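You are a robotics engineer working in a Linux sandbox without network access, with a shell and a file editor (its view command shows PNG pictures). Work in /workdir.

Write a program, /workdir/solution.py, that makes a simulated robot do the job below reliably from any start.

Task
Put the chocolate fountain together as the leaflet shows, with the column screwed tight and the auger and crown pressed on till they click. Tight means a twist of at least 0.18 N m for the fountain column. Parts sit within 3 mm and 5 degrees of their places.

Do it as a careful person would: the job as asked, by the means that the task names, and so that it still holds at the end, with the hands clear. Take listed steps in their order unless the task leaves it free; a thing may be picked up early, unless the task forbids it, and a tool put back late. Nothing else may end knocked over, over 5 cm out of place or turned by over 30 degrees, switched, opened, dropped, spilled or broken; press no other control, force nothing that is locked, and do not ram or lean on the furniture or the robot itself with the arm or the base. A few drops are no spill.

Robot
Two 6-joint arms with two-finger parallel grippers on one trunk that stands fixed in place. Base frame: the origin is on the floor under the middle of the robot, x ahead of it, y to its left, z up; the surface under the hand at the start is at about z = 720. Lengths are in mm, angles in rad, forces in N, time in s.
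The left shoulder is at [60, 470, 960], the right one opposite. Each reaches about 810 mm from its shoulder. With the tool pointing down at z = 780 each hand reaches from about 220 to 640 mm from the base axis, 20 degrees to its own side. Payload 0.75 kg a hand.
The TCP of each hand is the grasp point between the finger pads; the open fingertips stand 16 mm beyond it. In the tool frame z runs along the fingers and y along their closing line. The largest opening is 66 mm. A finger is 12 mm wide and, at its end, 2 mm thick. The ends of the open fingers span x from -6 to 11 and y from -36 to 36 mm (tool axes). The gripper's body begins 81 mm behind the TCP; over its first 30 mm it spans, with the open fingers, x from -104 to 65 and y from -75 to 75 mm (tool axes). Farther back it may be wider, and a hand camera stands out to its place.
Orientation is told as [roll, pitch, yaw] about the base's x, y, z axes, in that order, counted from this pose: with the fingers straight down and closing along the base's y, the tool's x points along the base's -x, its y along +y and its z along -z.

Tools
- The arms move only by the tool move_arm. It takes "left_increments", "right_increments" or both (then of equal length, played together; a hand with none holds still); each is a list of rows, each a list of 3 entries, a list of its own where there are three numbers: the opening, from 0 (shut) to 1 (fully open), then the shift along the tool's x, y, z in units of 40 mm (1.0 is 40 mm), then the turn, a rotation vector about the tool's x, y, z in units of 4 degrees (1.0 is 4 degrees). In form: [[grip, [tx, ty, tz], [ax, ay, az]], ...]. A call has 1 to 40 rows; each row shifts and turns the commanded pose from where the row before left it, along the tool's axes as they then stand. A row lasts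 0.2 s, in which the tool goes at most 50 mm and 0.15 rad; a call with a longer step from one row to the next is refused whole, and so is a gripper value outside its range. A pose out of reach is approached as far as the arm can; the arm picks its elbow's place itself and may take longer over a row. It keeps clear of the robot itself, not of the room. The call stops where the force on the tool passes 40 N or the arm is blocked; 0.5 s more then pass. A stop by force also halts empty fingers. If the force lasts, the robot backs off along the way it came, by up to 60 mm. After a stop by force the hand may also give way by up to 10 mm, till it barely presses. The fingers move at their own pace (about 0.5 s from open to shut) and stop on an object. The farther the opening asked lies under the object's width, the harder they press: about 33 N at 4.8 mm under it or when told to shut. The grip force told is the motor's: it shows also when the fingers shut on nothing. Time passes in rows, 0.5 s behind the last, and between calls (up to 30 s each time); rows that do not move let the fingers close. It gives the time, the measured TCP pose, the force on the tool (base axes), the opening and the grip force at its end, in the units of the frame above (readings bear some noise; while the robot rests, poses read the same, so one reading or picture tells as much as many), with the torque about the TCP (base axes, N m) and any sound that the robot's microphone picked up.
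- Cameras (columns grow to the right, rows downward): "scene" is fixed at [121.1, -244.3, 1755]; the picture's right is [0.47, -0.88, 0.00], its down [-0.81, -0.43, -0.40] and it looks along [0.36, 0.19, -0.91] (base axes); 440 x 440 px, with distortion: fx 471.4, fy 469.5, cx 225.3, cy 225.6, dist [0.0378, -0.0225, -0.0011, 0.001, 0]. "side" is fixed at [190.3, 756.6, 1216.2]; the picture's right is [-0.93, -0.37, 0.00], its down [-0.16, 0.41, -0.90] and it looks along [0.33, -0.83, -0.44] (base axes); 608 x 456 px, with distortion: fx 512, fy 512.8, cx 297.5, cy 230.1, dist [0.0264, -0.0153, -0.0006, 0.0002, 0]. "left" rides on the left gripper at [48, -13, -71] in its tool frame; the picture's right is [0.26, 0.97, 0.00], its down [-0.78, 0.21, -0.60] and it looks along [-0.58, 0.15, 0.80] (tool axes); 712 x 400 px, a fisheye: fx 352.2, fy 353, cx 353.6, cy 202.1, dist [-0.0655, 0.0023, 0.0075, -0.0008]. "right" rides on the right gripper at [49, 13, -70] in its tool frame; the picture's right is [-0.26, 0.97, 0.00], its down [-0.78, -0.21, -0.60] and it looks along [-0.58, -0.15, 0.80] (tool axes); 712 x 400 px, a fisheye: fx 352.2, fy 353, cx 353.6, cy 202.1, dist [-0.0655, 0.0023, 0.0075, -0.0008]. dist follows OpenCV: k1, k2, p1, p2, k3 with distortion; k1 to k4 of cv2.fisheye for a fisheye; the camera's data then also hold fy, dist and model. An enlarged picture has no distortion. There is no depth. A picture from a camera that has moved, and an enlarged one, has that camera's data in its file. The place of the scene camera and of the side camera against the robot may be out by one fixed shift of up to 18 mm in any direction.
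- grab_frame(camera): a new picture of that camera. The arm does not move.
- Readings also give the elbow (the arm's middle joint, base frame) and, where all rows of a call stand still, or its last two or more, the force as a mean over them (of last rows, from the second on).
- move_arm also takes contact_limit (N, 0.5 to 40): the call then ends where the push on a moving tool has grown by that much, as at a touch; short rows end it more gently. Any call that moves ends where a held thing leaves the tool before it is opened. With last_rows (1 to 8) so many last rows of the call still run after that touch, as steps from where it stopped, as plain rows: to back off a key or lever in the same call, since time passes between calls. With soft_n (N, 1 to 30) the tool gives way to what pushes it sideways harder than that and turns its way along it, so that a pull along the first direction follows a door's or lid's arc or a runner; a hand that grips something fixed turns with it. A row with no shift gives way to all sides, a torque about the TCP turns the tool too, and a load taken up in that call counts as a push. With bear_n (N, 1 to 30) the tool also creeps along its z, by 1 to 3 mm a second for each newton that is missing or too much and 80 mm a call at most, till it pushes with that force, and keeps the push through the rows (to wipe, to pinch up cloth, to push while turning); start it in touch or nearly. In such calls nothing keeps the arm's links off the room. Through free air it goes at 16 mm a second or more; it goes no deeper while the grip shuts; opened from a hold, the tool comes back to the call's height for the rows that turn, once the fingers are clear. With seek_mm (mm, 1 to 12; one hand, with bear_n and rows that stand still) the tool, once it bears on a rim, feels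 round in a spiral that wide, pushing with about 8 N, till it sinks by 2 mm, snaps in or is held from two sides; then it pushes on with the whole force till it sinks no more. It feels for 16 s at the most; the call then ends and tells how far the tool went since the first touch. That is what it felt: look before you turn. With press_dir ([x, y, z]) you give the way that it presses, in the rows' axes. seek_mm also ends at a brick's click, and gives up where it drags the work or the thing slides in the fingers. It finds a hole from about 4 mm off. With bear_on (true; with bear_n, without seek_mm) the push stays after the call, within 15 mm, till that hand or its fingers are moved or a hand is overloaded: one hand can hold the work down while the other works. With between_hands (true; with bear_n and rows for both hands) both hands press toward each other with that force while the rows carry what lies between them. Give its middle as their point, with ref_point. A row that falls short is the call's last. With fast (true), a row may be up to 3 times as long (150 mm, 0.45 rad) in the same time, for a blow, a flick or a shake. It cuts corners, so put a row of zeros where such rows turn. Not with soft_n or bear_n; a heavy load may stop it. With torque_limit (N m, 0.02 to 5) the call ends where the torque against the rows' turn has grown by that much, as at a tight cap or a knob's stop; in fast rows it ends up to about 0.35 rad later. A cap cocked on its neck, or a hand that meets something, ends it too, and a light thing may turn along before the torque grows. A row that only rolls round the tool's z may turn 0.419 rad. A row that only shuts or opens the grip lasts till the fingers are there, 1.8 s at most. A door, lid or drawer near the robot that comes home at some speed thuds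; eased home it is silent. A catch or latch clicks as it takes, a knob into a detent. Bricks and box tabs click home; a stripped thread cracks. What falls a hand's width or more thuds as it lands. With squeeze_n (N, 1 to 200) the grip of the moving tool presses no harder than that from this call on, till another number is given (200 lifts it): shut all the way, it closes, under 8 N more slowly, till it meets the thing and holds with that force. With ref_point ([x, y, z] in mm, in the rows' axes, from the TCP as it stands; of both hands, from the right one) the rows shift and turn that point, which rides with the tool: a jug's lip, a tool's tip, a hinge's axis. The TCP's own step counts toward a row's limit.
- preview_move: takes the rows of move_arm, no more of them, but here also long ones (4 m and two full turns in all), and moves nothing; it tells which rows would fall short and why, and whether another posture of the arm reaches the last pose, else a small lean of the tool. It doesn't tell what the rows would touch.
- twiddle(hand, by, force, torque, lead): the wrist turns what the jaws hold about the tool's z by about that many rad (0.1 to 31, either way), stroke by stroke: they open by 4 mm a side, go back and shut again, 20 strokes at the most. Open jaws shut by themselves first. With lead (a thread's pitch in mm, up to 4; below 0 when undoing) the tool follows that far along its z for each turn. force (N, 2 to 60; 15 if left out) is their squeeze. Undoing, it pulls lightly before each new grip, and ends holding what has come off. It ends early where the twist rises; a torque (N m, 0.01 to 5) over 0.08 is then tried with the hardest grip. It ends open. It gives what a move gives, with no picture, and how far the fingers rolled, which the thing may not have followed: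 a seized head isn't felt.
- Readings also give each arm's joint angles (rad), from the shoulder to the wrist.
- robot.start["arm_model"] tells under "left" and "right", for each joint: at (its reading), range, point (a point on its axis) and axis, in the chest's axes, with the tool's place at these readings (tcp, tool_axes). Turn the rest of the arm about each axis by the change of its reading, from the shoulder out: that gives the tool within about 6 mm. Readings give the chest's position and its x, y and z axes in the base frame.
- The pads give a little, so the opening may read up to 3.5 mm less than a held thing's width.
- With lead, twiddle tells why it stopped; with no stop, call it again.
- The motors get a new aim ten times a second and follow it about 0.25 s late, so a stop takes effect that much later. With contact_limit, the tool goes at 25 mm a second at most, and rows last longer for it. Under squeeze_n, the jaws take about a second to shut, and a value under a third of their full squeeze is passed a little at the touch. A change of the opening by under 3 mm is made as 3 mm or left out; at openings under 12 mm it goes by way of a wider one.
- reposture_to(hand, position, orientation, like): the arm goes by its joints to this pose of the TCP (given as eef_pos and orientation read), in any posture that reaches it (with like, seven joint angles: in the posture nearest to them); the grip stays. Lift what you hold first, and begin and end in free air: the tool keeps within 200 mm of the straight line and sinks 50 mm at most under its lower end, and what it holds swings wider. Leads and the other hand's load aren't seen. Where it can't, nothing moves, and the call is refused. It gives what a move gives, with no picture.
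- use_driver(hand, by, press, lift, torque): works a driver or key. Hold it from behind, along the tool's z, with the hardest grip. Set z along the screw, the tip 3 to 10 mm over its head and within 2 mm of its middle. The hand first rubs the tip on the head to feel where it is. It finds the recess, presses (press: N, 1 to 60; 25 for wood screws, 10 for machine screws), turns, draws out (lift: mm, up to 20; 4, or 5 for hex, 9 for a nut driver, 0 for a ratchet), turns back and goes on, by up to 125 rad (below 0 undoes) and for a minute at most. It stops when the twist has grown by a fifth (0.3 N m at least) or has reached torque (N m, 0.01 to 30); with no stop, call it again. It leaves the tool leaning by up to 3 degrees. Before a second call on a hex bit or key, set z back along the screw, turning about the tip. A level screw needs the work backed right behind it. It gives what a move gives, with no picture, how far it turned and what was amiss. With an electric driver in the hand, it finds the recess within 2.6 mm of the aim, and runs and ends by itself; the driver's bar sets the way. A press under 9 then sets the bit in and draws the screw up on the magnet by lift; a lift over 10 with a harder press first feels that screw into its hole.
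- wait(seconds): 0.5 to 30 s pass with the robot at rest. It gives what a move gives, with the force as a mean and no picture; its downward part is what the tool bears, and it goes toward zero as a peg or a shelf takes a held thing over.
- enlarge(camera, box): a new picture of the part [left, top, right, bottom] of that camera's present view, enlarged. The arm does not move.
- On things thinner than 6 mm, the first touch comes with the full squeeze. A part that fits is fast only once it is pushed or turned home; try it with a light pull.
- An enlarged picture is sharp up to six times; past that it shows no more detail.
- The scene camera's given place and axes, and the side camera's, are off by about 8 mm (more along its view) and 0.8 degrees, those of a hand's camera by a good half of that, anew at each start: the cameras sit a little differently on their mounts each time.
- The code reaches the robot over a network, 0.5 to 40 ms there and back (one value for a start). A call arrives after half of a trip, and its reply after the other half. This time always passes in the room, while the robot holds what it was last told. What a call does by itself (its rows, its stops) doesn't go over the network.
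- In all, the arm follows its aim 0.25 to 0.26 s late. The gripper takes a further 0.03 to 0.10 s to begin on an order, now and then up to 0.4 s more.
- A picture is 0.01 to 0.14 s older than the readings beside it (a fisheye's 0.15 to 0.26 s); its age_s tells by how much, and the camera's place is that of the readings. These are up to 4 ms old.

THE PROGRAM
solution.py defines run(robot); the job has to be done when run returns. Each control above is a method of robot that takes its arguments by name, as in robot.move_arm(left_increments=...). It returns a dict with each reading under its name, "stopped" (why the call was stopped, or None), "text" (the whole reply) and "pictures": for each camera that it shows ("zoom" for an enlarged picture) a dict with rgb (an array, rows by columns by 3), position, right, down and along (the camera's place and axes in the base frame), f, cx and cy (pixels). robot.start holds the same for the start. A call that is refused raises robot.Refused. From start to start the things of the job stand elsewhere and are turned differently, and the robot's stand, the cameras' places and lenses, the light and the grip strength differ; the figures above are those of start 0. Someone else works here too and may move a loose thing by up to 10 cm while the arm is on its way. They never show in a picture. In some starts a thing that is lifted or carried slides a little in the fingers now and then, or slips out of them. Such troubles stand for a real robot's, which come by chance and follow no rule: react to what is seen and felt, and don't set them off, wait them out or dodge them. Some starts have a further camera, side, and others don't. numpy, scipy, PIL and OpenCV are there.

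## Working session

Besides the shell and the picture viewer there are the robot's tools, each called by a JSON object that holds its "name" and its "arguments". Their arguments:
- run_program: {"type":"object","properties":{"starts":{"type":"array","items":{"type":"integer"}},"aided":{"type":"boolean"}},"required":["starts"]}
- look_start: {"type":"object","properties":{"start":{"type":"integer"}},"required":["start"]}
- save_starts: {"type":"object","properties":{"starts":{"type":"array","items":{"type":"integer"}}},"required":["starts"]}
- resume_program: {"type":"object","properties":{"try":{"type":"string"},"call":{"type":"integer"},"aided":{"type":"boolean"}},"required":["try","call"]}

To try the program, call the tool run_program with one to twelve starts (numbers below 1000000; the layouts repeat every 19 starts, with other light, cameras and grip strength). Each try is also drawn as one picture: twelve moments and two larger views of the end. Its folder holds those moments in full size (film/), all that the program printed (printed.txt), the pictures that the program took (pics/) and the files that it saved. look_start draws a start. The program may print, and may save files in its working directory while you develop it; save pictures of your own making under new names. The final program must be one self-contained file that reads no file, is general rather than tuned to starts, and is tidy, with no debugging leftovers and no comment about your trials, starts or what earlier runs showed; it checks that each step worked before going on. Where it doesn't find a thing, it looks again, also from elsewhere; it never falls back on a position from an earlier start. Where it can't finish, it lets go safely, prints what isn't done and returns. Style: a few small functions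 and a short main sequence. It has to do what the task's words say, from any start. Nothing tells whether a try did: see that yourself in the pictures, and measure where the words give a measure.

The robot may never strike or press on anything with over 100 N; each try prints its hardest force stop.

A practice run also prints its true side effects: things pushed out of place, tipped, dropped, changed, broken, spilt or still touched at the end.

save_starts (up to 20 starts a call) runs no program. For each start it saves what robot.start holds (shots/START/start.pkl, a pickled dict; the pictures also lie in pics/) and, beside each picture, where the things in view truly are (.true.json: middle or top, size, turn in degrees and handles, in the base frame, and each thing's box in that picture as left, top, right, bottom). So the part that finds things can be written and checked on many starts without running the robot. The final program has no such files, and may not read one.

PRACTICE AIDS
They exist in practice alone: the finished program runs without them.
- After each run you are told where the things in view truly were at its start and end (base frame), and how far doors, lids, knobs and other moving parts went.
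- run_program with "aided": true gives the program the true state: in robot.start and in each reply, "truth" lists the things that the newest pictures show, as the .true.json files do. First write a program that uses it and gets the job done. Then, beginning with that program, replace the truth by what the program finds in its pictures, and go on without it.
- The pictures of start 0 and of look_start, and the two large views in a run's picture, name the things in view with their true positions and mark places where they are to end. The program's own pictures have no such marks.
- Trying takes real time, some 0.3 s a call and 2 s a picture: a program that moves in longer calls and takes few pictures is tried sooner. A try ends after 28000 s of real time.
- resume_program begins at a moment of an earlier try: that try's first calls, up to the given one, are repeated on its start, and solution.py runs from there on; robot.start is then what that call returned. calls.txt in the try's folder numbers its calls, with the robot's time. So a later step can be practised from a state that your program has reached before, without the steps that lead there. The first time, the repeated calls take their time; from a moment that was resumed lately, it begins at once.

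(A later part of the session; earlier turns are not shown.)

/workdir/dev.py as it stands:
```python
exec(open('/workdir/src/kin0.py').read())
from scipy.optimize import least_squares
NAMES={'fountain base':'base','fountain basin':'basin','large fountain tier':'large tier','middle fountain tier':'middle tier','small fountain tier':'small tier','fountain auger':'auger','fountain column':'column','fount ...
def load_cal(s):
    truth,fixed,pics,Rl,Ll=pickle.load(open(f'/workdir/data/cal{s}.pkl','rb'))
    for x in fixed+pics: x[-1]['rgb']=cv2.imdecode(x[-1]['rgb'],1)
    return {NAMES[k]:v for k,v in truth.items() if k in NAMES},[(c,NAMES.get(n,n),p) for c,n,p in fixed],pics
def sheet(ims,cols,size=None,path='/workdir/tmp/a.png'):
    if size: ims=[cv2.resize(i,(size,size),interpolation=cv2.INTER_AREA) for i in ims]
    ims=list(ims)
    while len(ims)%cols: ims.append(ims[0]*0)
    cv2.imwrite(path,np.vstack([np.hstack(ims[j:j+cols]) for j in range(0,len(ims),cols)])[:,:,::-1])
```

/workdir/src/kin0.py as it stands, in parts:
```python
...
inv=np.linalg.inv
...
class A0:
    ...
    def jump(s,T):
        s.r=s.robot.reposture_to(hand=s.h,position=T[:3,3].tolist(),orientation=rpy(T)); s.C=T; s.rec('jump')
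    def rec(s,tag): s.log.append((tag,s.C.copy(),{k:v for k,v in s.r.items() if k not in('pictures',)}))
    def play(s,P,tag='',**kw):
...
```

{"name": "run_program", "arguments": {"starts": [8], "aided": true}}

```text
start 8: the program ran to its end; ended at 48 s after 94 calls; force stops 2, the hardest at 40 N; side effects: none; picture: runs/008_start8/film.png
truly, at the start (base frame, mm): fountain base middle [384.0, -165.0, 765.0], turned 0.0 degrees; fountain basin middle [373.0, -386.0, 738.0], turned 145.0 degrees; large fountain tier middle [456.0, 58.0, 735.0], turned -180.0 degrees; middle fountain tier middle [585.0, -47.0, 735.0], turned -15.0 degrees; small fountain tier middle [638.0, 123.0, 735.0], turned -53.0 degrees; fountain auger middle [616.0, -439.0, 790.0], turned 91.0 degrees; fountain column middle [619.0, -196.0, 742.0], turned -168.0 degrees; fountain crown middle [450.0, 190.0, 732.0], turned 40.0 degrees
truly, at the end (base frame, mm): fountain base middle [384.0, -165.0, 765.0], turned 0.0 degrees; fountain basin middle [453.0, -390.0, 738.0], turned 142.0 degrees; large fountain tier middle [456.0, 58.0, 735.0], turned -180.0 degrees; middle fountain tier middle [585.0, -47.0, 735.0], turned -15.0 degrees; small fountain tier middle [638.0, 123.0, 735.0], turned -53.0 degrees; fountain auger middle [616.0, -439.0, 790.0], turned 91.0 degrees; fountain column middle [619.0, -196.0, 742.0], turned -168.0 degrees; fountain crown middle [450.0, 190.0, 732.0], turned 40.0 degrees; drying peg middle [616.0, -439.0, 733.0], turned 91.0 degrees; tea towel middle [847.0, -306.0, 721.0], its own corners [[982.0, -442.0, 722.0], [985.0, -181.0, 721.0], [722.0, -175.0, 721.0], [719.0, -436.0, 721.0]], 100% lying open

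725 dp [-3.1 -1.7 11.6] z 736.6 dq [ -1. -28.  10.  -2.  31.  -2.] [-1.8, -1.1, 0.1] [0.06, -0.16, 0.03] ['45.0', '67.0']
720 dp [-3.1 -1.3 16.5] z 736.5 dq [  1. -40.  12.  -2.  40.  -2.] [-7.1, -3.0, 7.5] [-0.09, 0.27, 0.01] ['46.0', '68.0']
715 dp [-3.  -1.3 21.3] z 736.3 dq [  1. -51.  14.  -3.  48.   0.] [-13.3, -6.1, 17.6] [-0.09, 0.29, -0.03] ['48.0', '67.0']
715 dp [-3.  -1.3 21.3] z 736.3 dq [  1. -51.  14.  -3.  48.   0.] [-14.0, -6.2, 18.2] [-0.04, 0.25, -0.04] ['48.0', '67.0']
715 dp [-3.  -1.3 21.3] z 736.3 dq [  1. -51.  14.  -3.  48.   0.] [-14.1, -7.1, 17.6] [-0.02, 0.26, -0.03] ['48.0', '67.0']
710 dp [-2.8 -1.3 26.1] z 736.1 dq [  1. -62.  17.  -3.  57.   0.] [-18.8, -9.2, 25.2] [-0.11, 0.41, -0.04] ['49.0', '68.0']
stopped stopped in row 2 (right hand): the force on the tool passed its limit at 40 N (the readings are from after the stop); the commanded pose is now the measured one
705 dp [-3.1 -1.3 31.4] z 736.4 dq [  1. -75.  18.  -3.  70.   0.] [-3.7, -1.0, 2.4] [0.07, -0.27, -0.04] ['44.0', '85.0']
720 dp [-5.3 -2.2 22.9] z 742.9 dq [  1. -53.  10.  -3.  66.   0.] [7.3, 3.2, -8.2] [0.03, -0.29, 0.03] ['42.0', '86.0']
730 dp [-4.1 -1.8 22.4] z 752.4 dq [  1. -50.   6.  -3.  65.   0.] [11.0, 4.3, -8.8] [0.07, -0.27, 0.05] ['40.0', '86.0']
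740 dp [-4.5 -1.9 22.4] z 762.4 dq [  1. -48.   3.  -3.  69.   0.] [10.6, 3.8, -7.0] [0.05, -0.29, 0.0] ['39.0', '85.0']
760 dp [-4.9 -2.1 22.2] z 782.2 dq [  1. -47.   1.  -3.  69.   0.] [10.2, 3.9, -7.3] [0.05, -0.25, 0.03] ['37.0', '85.0']
stopped stopped in row 7 (right hand): the force on the tool changed by as much as was asked; the commanded pose now lies on the row's line, as far along as the tool got
contact dp [-3.1 -1.6 79.5] z 779.5 dq [   1. -178.   21.   -3.  170.   -2.] [-3.1, -0.9, -2.5] [0.07, -0.27, 0.01] ['35.0', '136.0']
t: 41.4 stopped in row 7 (right hand): the force on the tool changed by as much as was asked; the commanded pose now lies on the row's line, as far along as the tool got
 rest dp [-3.1 -1.6 79.5] z 779.5 dq [   1. -178.   21.   -3.  170.   -2.] [-3.3, -1.8, -1.6] [0.05, -0.28, 0.04] ['35.0', '136.0']
 bear dp [-2.1 -1.  36. ] z 736.0 dq [  1. -86.  21.  -3.  71.  -2.] [-19.0, -8.6, 24.2] [-0.07, 0.2, 0.02] ['49.0', '78.0']
['t: 45.5', "right joints allow a turn about the tool's z of: [2.967, -2.967]", 'stops so far: 2, the hardest at 40 N']
 rest dp [-2.1 -1.  36. ] z 736.0 dq [  1. -86.  21.  -3.  71.  -2.] [-21.2, -7.2, 25.2] [-0.02, 0.07, 0.04] ['49.0', '78.0']
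```

```bash
cd /workdir; head -14 runs/008_start8/printed.txt
```

```text
jump dp [-5.5 -3.3 -6. ] z 874.0 dq [-1.  3. 18. -0.  1.  2.] [-10.2, -4.0, -0.1] [-0.11, 0.19, 0.0] ['35.0', '50.0']
move dp [ 0.  -2.  -4.1] z 875.9 dq [-3.  9. -5.  0. 12. -2.] [3.0, 0.4, 4.5] [-0.06, 0.21, -0.02] ['35.0', '50.0']
 rest dp [ 0.3 -1.9 -4. ] z 876.0 dq [-3.  9. -5.  0.  8. -2.] [2.9, 0.8, 4.9] [-0.07, 0.27, 0.0] ['35.0', '50.0']
move dp [ -5.1  -1.3 -19.3] z 860.7 dq [ 1. 38.  5.  2.  1. -7.] [0.9, 0.3, -6.7] [0.13, -0.12, -0.05] ['36.0', '50.0']
 rest dp [ -5.4  -1.4 -19.3] z 860.7 dq [ 1. 38.  5.  2.  3. -7.] [-0.7, 0.9, -7.5] [0.15, -0.21, -0.1] ['36.0', '50.0']
move dp [-1.  -1.6 -4. ] z 876.0 dq [-1.  7. -3. -7. 13.  3.] [1.2, 0.5, 5.4] [-0.02, 0.22, 0.02] ['35.0', '50.0']
 rest dp [-1.1 -1.8 -5.4] z 874.6 dq [-1.  9. -3. -9. 13.  7.] [-2.1, -1.2, 3.2] [-0.02, 0.2, -0.02] ['35.0', '50.0']
move dp [ -6.4   0.3 -19.2] z 860.8 dq [  6.  31.  18.  -0. -11.  -2.] [5.2, 1.7, -5.7] [0.11, -0.14, -0.03] ['34.0', '50.0']
 rest dp [ -6.7   0.1 -18.2] z 861.8 dq [ 6. 29. 18. -0. -9. -2.] [6.4, 3.5, -6.2] [0.16, -0.24, -0.02] ['34.0', '50.0']
slow dp [-1.6 -2.6 -2.9] z 877.1 dq [-4.  2.  2.  5. 12. -5.] [2.1, 1.1, 5.0] [-0.18, 0.21, 0.03] ['34.0', '50.0']
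jump dp [ -6.5  -1.8 -19.5] z 860.5 dq [ 3. 32. 16. -3. -4.  2.] [-1.4, 0.2, -6.4] [0.04, -0.31, 0.01] ['35.0', '50.0']
down dp [-2.8  0.5 -1.9] z 758.1 dq [ 5.  3.  3. -2.  5.  0.] [1.1, 0.5, 4.1] [-0.13, 0.18, 0.0] ['42.0', '53.0']
750 dp [-3.3  0.6 -2.3] z 747.7 dq [ 5.  2.  3. -0.  5.  0.] [-1.5, -0.2, 5.0] [-0.11, 0.25, 0.0] ['43.0', '53.0']
740 dp [-4.8  0.  -2.9] z 737.1 dq [ 5.  4.  5. -0.  7.  0.] [-5.0, -1.4, 4.8] [-0.09, 0.25, 0.01] ['46.0', '50.0']
```

```bash
cd /workdir
cat > src/p1_geometry.py <<'EOF'
"""Assemble the chocolate fountain: basin, auger, column, three tiers and crown, in that order.

The parts are found by fitting their outlines to the scene camera's pictures. Each arm is then
calibrated against them with its hand camera, which also guides every grasp and every fit.
Lengths are in mm, angles in rad, and poses are 4 x 4 matrices (or stacks of them).
"""
import cv2
import numpy as np
from numpy.linalg import inv, norm
from scipy.spatial.transform import Rotation

TABLE = 720.0
DEG = np.pi / 180


class Mishap(Exception):
    """A step did not go as planned; it may be tried again after a fresh look."""


# ---------------------------------------------------------------- geometry

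def twist(x):
    """The pose made of the shift x[:3] and the rotation vector x[3:]."""
    x = np.asarray(x, float)
    pose = np.zeros(x.shape[:-1] + (4, 4))
    turns = Rotation.from_rotvec(x[..., 3:].reshape(-1, 3)).as_matrix()
    pose[..., :3, :3] = turns.reshape(x.shape[:-1] + (3, 3))
    pose[..., :3, 3] = x[..., :3]
    pose[..., 3, 3] = 1
    return pose


def vector(*parts):
    return np.stack(np.broadcast_arrays(*parts), -1).astype(float)


def shift(x=0, y=0, z=0):
    return twist(vector(x, y, z, 0, 0, 0))


def turn(x=0, y=0, z=0):
    return twist(vector(0, 0, 0, x, y, z))


def apply(pose, points):
    return points @ np.swapaxes(pose[..., :3, :3], -1, -2) + pose[..., None, :3, 3]


def nudged(pose, x, pivot):
    """The pose moved by the twist x about a pivot, along the axes of its parent frame."""
    return shift(*pivot) @ twist(x) @ shift(*-pivot) @ pose


def lean(pose):
    """The angle between a pose's z axis and the vertical."""
    return np.arccos(np.clip(pose[..., 2, 2], -1, 1))


def unit(v):
    return v / (norm(v, axis=-1, keepdims=True) + 1e-12)


def around(count):
    return np.arange(count) * 2 * np.pi / count


def circle(radius, height, angles):
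    return vector(radius * np.cos(angles), radius * np.sin(angles), height)


def segment(a, b, count):
    """Points and tangents along a straight edge."""
    a, b = np.asarray(a, float), np.asarray(b, float)
    return a + np.linspace(.1, .9, count)[:, None] * (b - a), np.tile(unit(b - a), (count, 1))


def joined(edges):
    return tuple(np.vstack(part) for part in zip(*edges))


# ---------------------------------------------------------------- shapes

class Shape:
    """A turned part. Its section is a list of (radius, height, marks): 'o' marks a corner that
    shows as a circle, '|' the start of a face whose contour shows, '*' a point of its colour."""

    def __init__(self, colour, section):
        self.colour, self.section = colour, section
        self.corners = np.array([corner[:2] for corner in section], float)
        self.radius, self.height = self.corners.max(0)
        middles = (self.corners + np.roll(self.corners, -1, 0)) / 2
        self.skin = np.vstack([circle(*middle, around(12))
                               for middle, corner in zip(middles, section) if '*' in corner[2]])

    def middle(self, pose):
        return pose[..., :3, 3] + pose[..., :3, 2] * self.height / 2

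    def hides(self, points, eye):
        """Which points this part hides from the eye (both in its own frame)."""
        radius, height = self.corners.T
        rise = np.roll(height, -1) - height
        rise[rise == 0] = .02
        slope = (np.roll(radius, -1) - radius) / rise
        ray, length = unit(eye - points), norm(eye - points, axis=1, keepdims=True)
        start, growth = radius + slope * (points[:, 2:] - height), slope * ray[:, 2:]
        a = (ray[:, :2] ** 2).sum(1, keepdims=True) - growth ** 2
        b = (points[:, :2] * ray[:, :2]).sum(1, keepdims=True) - start * growth
        c = (points[:, :2] ** 2).sum(1, keepdims=True) - start ** 2
        with np.errstate(all='ignore'):
            hit = (-b + np.multiply.outer([1, -1], np.sqrt(b * b - a * c))) / a
            share = (points[:, 2:] + hit * ray[:, 2:] - height) / rise
        return ((hit > .7) & (hit < length) & (share >= 0) & (share <= 1)).any((0, 2))

    def outline(self, eye):
        """Points and tangents of the edges that show from the eye."""
        edges = []
        for (r, z, marks), (r2, z2) in zip(self.section, np.roll(self.corners, -1, 0)):
            if 'o' in marks:
                angles = around(int(np.clip(2.5 * r, 10, 120)))
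                edges.append((circle(r, z, angles), circle(1, 0, angles + np.pi / 2)))
            if '|' in marks:
                graze = (r + (r2 - r) / (z2 - z) * (eye[2] - z)) / (norm(eye[:2]) + 1e-9)
                for side in (1, -1) if abs(graze) < 1 else ():
                    angle = np.arctan2(eye[1], eye[0]) + side * np.arccos(graze)
                    edges.append(segment(circle(r, z, angle), circle(r2, z2, angle),
                                         2 + int(abs(z2 - z) / 2)))
        points, tangents = joined(edges)
        seen = ~self.hides(points, eye)
        return points[seen], tangents[seen]


class Auger(Shape):
    """From afar a plain rod; from near by the edges of its spiral show."""
    PITCH, FLIGHT, SOCKET, SPIRAL_END = 12.75, 1.8, 18.5, 103.0

    def outline(self, eye):
        points, tangents = super().outline(eye)
        if norm(eye) > 600:
            return points, tangents
        low = points[:, 2] < self.SOCKET
        edges = [(points[low], tangents[low])]
        heights = np.arange(self.SOCKET + 2, self.SPIRAL_END, .5)
        angles = 2 * np.pi * heights / self.PITCH
        near = np.cos(angles - np.arctan2(eye[1], eye[0])) > -.1
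        along = unit(circle(self.radius, self.PITCH / 2 / np.pi, angles[near] + np.pi / 2))
        for face in (0, self.FLIGHT):
            edges.append((circle(self.radius, heights[near] + face, angles[near]), along))
        return joined(edges)


class Fingers:
    """The two fingers as the hand camera sees them, in the tool frame."""

    def __init__(self, opening):
        self.half = opening / 2 - .15

    def corners(self, side, back):
        """A finger's far inner and near outer corner, so far back from its tip."""
        return ([-1.87 - .356 * back, side * (self.half + .099 * back), 16 - back],
                [7.87 + .199 * back, side * (self.half + 2.15 + .443 * back), 16 - back])

    def outline(self, eye):
        edges = []
        for side in (1, -1):
            tip, root = self.corners(side, 0), self.corners(side, 30)
            edges += [segment(tip[0], [7.87, side * self.half, 16], 14),
                      segment(tip[0], root[0], 25), segment(tip[1], root[1], 25)]
        return joined(edges)

    def hull(self, side):
        knuckle = [[34, side * (self.half + wide), -45] for wide in (6, 32)]
        return np.array([*self.corners(side, 0), *self.corners(side, 95), *knuckle])


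def tier(rim, bore):
    return Shape('white', [(rim - 2, 0, ''), (rim, 0, ''), (rim, 2, 'o|*'), (bore + 4, 18, 'o|'),
                           (bore + 4, 31, 'o'), (bore, 31, 'o'), (bore + .2, 13.8, 'o')])


SHAPES = {
    'base': Shape('red', [
        (0, 0, ''), (74, 0, ''), (73.4, 8, '|'), (67.2, 53, '*'), (63, 57.5, ''), (60, 57.5, ''),
        (60, 60, 'o'), (13.8, 60, 'o|'), (13.8, 74, ''), (12.4, 76, 'o'), (3.9, 76, '|'),
        (3.9, 87, ''), (2, 90, 'o'), (0, 90, '')]),
    'basin': Shape('white', [
        (14.6, 0, ''), (67, 0, 'o|'), (84, 35.8, 'o'), (81, 35.8, '*'), (65, 3.6, '*'),
        (14.6, 3.6, 'o')]),
    'auger': Auger('white', [
        (4.3, 0, ''), (10.4, 0, 'o|'), (10.5, 104, 'o'), (4, 104, '*'), (2, 112, ''),
        (0, 112, '*'), (0, 60, '*'), (0, 15, '*'), (4.3, 15, '')]),
    'column': Shape('brown', [
        (18, 0, 'o'), (23.8, .5, 'o|'), (24, 47.8, 'o'), (21, 48, '|'), (21, 75.9, 'o'),
        (18, 76, '|'), (18, 102, 'o'), (15, 102, '|'), (14.9, 132, 'o'), (11.8, 132, 'o*'),
        (12, 90, '*'), (12, 50, '*'), (14, 5, '')]),
    'large tier': tier(61, 21.5),
    'middle tier': tier(49, 18.5),
    'small tier': tier(38, 15.5),
    'crown': Shape('brown', [
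        (15.5, 0, ''), (18.6, 0, 'o|'), (18.6, 10, '|*'), (25.4, 16, 'o|'), (25.4, 24.1, 'o'),
        (22.7, 24.1, 'o*'), (12.1, 9.4, 'o'), (12.1, 8, ''), (15.5, 8, '')]),
}
EOF
cat > src/p2_vision.py <<'EOF'
# ---------------------------------------------------------------- pictures

def camera_pose(data):
    pose = shift(*data['position'])
    axes = np.column_stack([data['right'], data['down'], data['along']])
    pose[:3, :3] = Rotation.from_matrix(axes).as_matrix()
    return pose


def sample(image, pixels):
    """The image's values at a 2-D array of pixel places; zero outside it."""
    return cv2.remap(image, np.float32(pixels), None, cv2.INTER_LINEAR)


class Picture:
    """An enlarged, undistorted picture of some points, which are given in the camera's frame."""

    def __init__(self, robot, camera, points):
        self.load(robot.enlarge(camera=camera, box=self.box(robot.start['pictures'][camera], points))
                  ['pictures']['zoom'])

    @staticmethod
    def box(lens, points):
        flat = points[:, :2] / np.maximum(points[:, 2:], 1)
        flat = np.clip([flat.min(0), flat.max(0)], -1.25, 1.25)
        if lens['model'] == 'fisheye':
            angle = np.arctan(norm(abs(flat).max(0)))
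            flat *= angle * np.polyval([*lens['dist'][::-1], 1], angle ** 2) / np.tan(angle)
        size = np.array(lens['rgb'].shape[1::-1])
        low, high = flat * lens['f'] + [lens['cx'], lens['cy']]
        low = np.clip(low, 0, size - 40)
        return [int(v) for v in (*low, *np.clip(high, low + 40, size))]

    def load(self, data):
        self.rgb, self.focal, self.centre = data['rgb'], data['f'], np.array([data['cx'], data['cy']])
        self.lab = cv2.GaussianBlur(cv2.cvtColor(np.float32(self.rgb / 255), cv2.COLOR_RGB2Lab), (0, 0), 1)
        self.open = np.ones(self.rgb.shape[:2], np.float32)
        gx, gy = cv2.Sobel(self.lab, -1, 1, 0) / 8, cv2.Sobel(self.lab, -1, 0, 1) / 8
        xx, xy, yy = (gx * gx).sum(2), (gx * gy).sum(2), (gy * gy).sum(2)
        self.faint = max(.5, 2.2 * np.sqrt(np.percentile(xx + yy, 40)))
        self.grain = np.dstack([xx - yy, 2 * xy]) / np.float32(xx + yy + 4 * self.faint ** 2)[..., None]

    def project(self, points):
        return points[..., :2] / np.maximum(points[..., 2:], 1) * self.focal + self.centre

    def cover(self, points):
        """Leave out what lies behind the convex body with these corners."""
        hull = cv2.convexHull(np.int32(self.project(points)))
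        cv2.fillConvexPoly(self.open, hull, 0)
        cv2.polylines(self.open, [hull], True, 0, 9)

    def colour(self, name):
        """Where the picture has the colour of that kind of part, or of the table."""
        r, g, b = np.moveaxis(cv2.GaussianBlur(np.float32(self.rgb), (0, 0), .7) + 1, 2, 0)
        return np.float32({'white': (b > .6 * r) & (g > .78 * r) & (g > 90),
                           'red': (g < .48 * r) & (r > 60),
                           'brown': (g < .68 * r) & (r < 150) & (r > 20),
                           'table': (g > .6 * r) & (b < .75 * g) & (r > 100)}[name])

    def edges(self, pose, points, tangents):
        """Where outline points fall in the picture, and their normals there."""
        pixels = self.project(apply(pose, points))
        ahead = self.project(apply(pose, points + .1 * tangents)) - pixels
        return pixels, unit(ahead)[..., ::-1] * [1, -1]

    def smoothed(self, blur):
        return cv2.GaussianBlur(self.grain * self.open[..., None], (0, 0), blur)

    def agreement(self, grain, poses, points, tangents):
        """For each pose and point, how well the picture's edges run along the outline."""
        pixels, normals = self.edges(poses, points, tangents)
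        nx, ny = np.moveaxis(normals, -1, 0)
        return (sample(grain, pixels) * vector(nx * nx - ny * ny, 2 * nx * ny)).sum(-1)

    def nearest_edges(self, pixels, normals, reach):
        """How far along each normal the likeliest edge lies, and whether there is one."""
        steps = np.arange(-2 * reach - .75, 2 * reach + .8, .125)
        rays = pixels[:, None] + steps[:, None] * normals[:, None]
        aside = normals[:, None, ::-1] * [2, -2]
        values = sum(sample(self.lab, rays + k * aside) for k in (-1, 0, 1)) / 3
        slope, steps = norm(values[:, 12:] - values[:, :-12], axis=2) / 1.5, steps[7:-7]
        peaks = slope[:, 1:-1] * ((slope[:, 1:-1] >= slope[:, 2:]) & (slope[:, 1:-1] > slope[:, :-2])
                                  & (slope[:, 1:-1] > self.faint))
        worth = np.sqrt(peaks) * np.exp(-(steps / reach) ** 2 / 2)
        return steps[worth.argmax(1)], worth.max(1) > 0


def outlines(things, others=()):
    """The outline of each (shape, pose in the camera's frame), less what the rest hide."""
    result = []
    for shape, pose in things:
        points, tangents = shape.outline(inv(pose)[:3, 3])
        seen = np.ones(len(points), bool)
        for other, place in (*things, *others):
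            if other is not shape:
                seen &= ~other.hides(apply(inv(place) @ pose, points), inv(place)[:3, 3])
        result.append((points[seen], tangents[seen]))
    return result


def search(picture, scene, count, others):
    """Rough fits, best first: a cloud of guesses is bred toward those that match the edges."""
    random = np.random.default_rng(0)
    guesses = random.normal(size=(3000, count)) * random.uniform(.2, 1.4, (3000, 1))
    best = np.zeros((1, count))
    for blur in (7, 5, 3.5, 2.5, 1.7, 1.2):
        grain, score = picture.smoothed(blur), 0
        edges = outlines(scene(best[0]), others)
        stride = 1 + sum(len(points) for points, _ in edges) // 250
        for (_, poses), (points, tangents) in zip(scene(guesses), edges):
            if len(points):
                score += picture.agreement(grain, poses, points[::stride], tangents[::stride]).sum(1)
        best = guesses[np.argsort((guesses ** 2).sum(1) / blur / 2 - score)[:30]]
        pairs = best[random.integers(30, size=(3, 800))]
        guesses = np.vstack([best, pairs[0] + (pairs[1] - pairs[2]) * random.uniform(0, .7, (800, 1))
                             + random.normal(size=(800, count)) * .01 * blur])
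    return best


def refine(picture, scene, x, others):
    """Gauss-Newton on the distances from the outlines to the picture's edges."""
    prior = np.eye(len(x))
    for reach in (4, 3, 2, 2, 1.3, 1.3, 1):
        slopes, gaps, shown = [np.zeros((0, len(x)))], [np.zeros(0)], 0
        for (_, poses), edge in zip(scene(x + np.vstack([0 * x, 1e-3 * prior])), outlines(scene(x), others)):
            if len(edge[0]):
                pixels, normals = picture.edges(poses, *edge)
                gap, found = picture.nearest_edges(pixels[0], normals[0], reach)
                visible = sample(picture.open, pixels[:1])[0] > .99
                slopes.append(((pixels[1:] - pixels[0]) * normals[0]).sum(2).T[found & visible] / 1e-3)
                gaps.append(gap[found & visible])
                shown += visible.sum()
        slopes, gaps, step = np.vstack(slopes), np.concatenate(gaps), 0 * x
        for _ in range(5):
            weighted = slopes.T / (1 + ((gaps - slopes @ step) / (.5 * reach)) ** 2) / 2 ** 2
            spread = inv(weighted @ slopes + prior)
            step = spread @ (weighted @ gaps - x)
        x = x + step
    return x, spread, (abs(gaps - slopes @ step) < 1).sum() / max(shown, 50)


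def fit(picture, scene, mean, covariance, others=()):
    """Fit the numbers x for which scene(x), a list of (shape, pose in the camera's frame), matches
    the picture. Gives x, its covariance and the share of the visible outline that was matched."""
    root = np.linalg.cholesky(covariance)

    def whitened(x):
        return scene(mean + x @ root.T)

    starts = [0 * mean, *search(picture, whitened, len(mean), others)[[0, 12]]]
    x, spread, match = max((refine(picture, whitened, x, others) for x in starts),
                           key=lambda result: result[2] - .004 * result[0] @ result[0])
    return mean + root @ x, root @ spread @ root.T, match


def fit_pose(picture, camera, parts, pose, pivot, doubt, others=()):
    """Fit the pose of a rigid group of (shape, pose in the group), with the doubt (6 numbers)
    about a pivot. The camera's pose, the pivot and the others are in the pose's parent frame."""
    view = inv(camera)
    x, _, match = fit(picture, lambda x: [(shape, view @ nudged(pose, x, pivot) @ place) for shape, place in parts],
                      np.zeros(6), np.diag(np.square(doubt)), [(shape, view @ place) for shape, place in others])
    return nudged(pose, x, pivot), match


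def cage(shape, pose, margin):
    """Points that enclose a part with a margin."""
    return apply(pose, np.vstack([circle(shape.radius + margin, z, around(12))
                                  for z in (-margin / 2, shape.height + margin / 2)]))
EOF
cat > t_aug.py <<'EOF'
import pickle,time
exec(open('src/p1_geometry.py').read()); exec(open('src/p2_vision.py').read())
exec("".join(open('dev.py').readlines()[2:]))
np.set_printoptions(precision=2,suppress=True,linewidth=200)
def P(d):
    p=Picture.__new__(Picture); p.load(d); return p
def overlay(pic,things,others=()):
    im=pic.rgb.copy()
    for (s,T),e in zip(things,outlines(things,others)):
        for u in pic.project(apply(T,e[0])): cv2.circle(im,tuple(np.round(np.clip(u,-9,9999)*16).astype(int)),12,(0,0,255),-1,cv2.LINE_AA,4)
    return im
if __name__=='__main__':
  A=SHAPES['auger']; ims=[]; V=[]
  res=pickle.load(open('data/calres.pkl','rb'))
  for s in (8,0,13,2):
    truth,fixed,pics=load_cal(s); T=shift(*truth['auger']['centre'][:2],734)
    for (h,tag,l,p),d in zip([x for x in pics if x[1]=='v'],[d for d in res if d['s']==s]):
        pic=P(p); c=apply(inv(d['cam']),A.middle(T)[None]); u=pic.project(c)[0]
        if d['no']<3 or norm(c)>420 or (abs(u-356)>300).any(): continue
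        for side in (1,-1): pic.cover(apply(inv(d['X']),Fingers(66).hull(side)))
        t0=time.time(); Q,m=fit_pose(pic,d['cam'],[(A,np.eye(4))],T,T[:3,3],[4,4,1,.01,.01,2]); 
        print(s,norm(c).round(),Q[:3,3]-T[:3,3],(np.arctan2(Q[1,0],Q[0,0])/DEG-truth['auger']['yaw']).round()%360,round(m,2),round(time.time()-t0,1),round(pic.faint,2))
        if m>.5:
            V.append((pic,inv(d['cam'])@Q)); ims.append(cv2.resize(cv2.getRectSubPix(overlay(pic,[(A,V[-1][1])]),(160,160),tuple(u)),(400,400),interpolation=cv2.INTER_CUBIC))
  truth,fixed,pics=load_cal(8); p=[p for c,n,p in fixed if c=='side' and n=='auger'][0]; pic=P(p); cam=camera_pose(p); T=shift(*truth['auger']['centre'][:2],734)
  o=Auger.outline; Auger.outline=lambda s,e:o(s,np.array([0,0,56])+unit(e-[0,0,56])*500)
  Q,m=fit_pose(pic,cam,[(A,np.eye(4))],T,T[:3,3],[15,1,15,.01,.01,2]); print(m); ims.append(cv2.resize(overlay(pic,[(A,inv(cam)@Q)])[:,60:514],(400,400)))
  for Auger.PITCH in (12.5,12.6,12.7,12.8,12.9,13,13.1):
      print(Auger.PITCH,[round(fit_pose(pic,cam,[(A,np.eye(4))],Q,Q[:3,3],[1,1,1,.01,.01,.5])[1],2) for Auger.FLIGHT in (1.2,1.6,2,2.4)])
  sheet(ims[-4:],4)
EOF
python3 t_aug.py | sed 's/np.float64//g'
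```

```text
0 278.0 [ 0.19 -0.15 -0.08] 262.0 0.84 0.2 0.79
0 348.0 [ 0.37 -0.73 -0.09] 247.0 0.77 0.2 0.79
0.5971563981042654
12.5 [(0.62), (0.79), (0.86), (0.76)]
12.6 [(0.61), (0.79), (0.79), (0.74)]
12.7 [(0.57), (0.64), (0.67), (0.63)]
12.8 [(0.54), (0.53), (0.55), (0.51)]
12.9 [(0.53), (0.51), (0.48), (0.55)]
13 [(0.48), (0.5), (0.52), (0.54)]
13.1 [(0.44), (0.47), (0.44), (0.46)]
```

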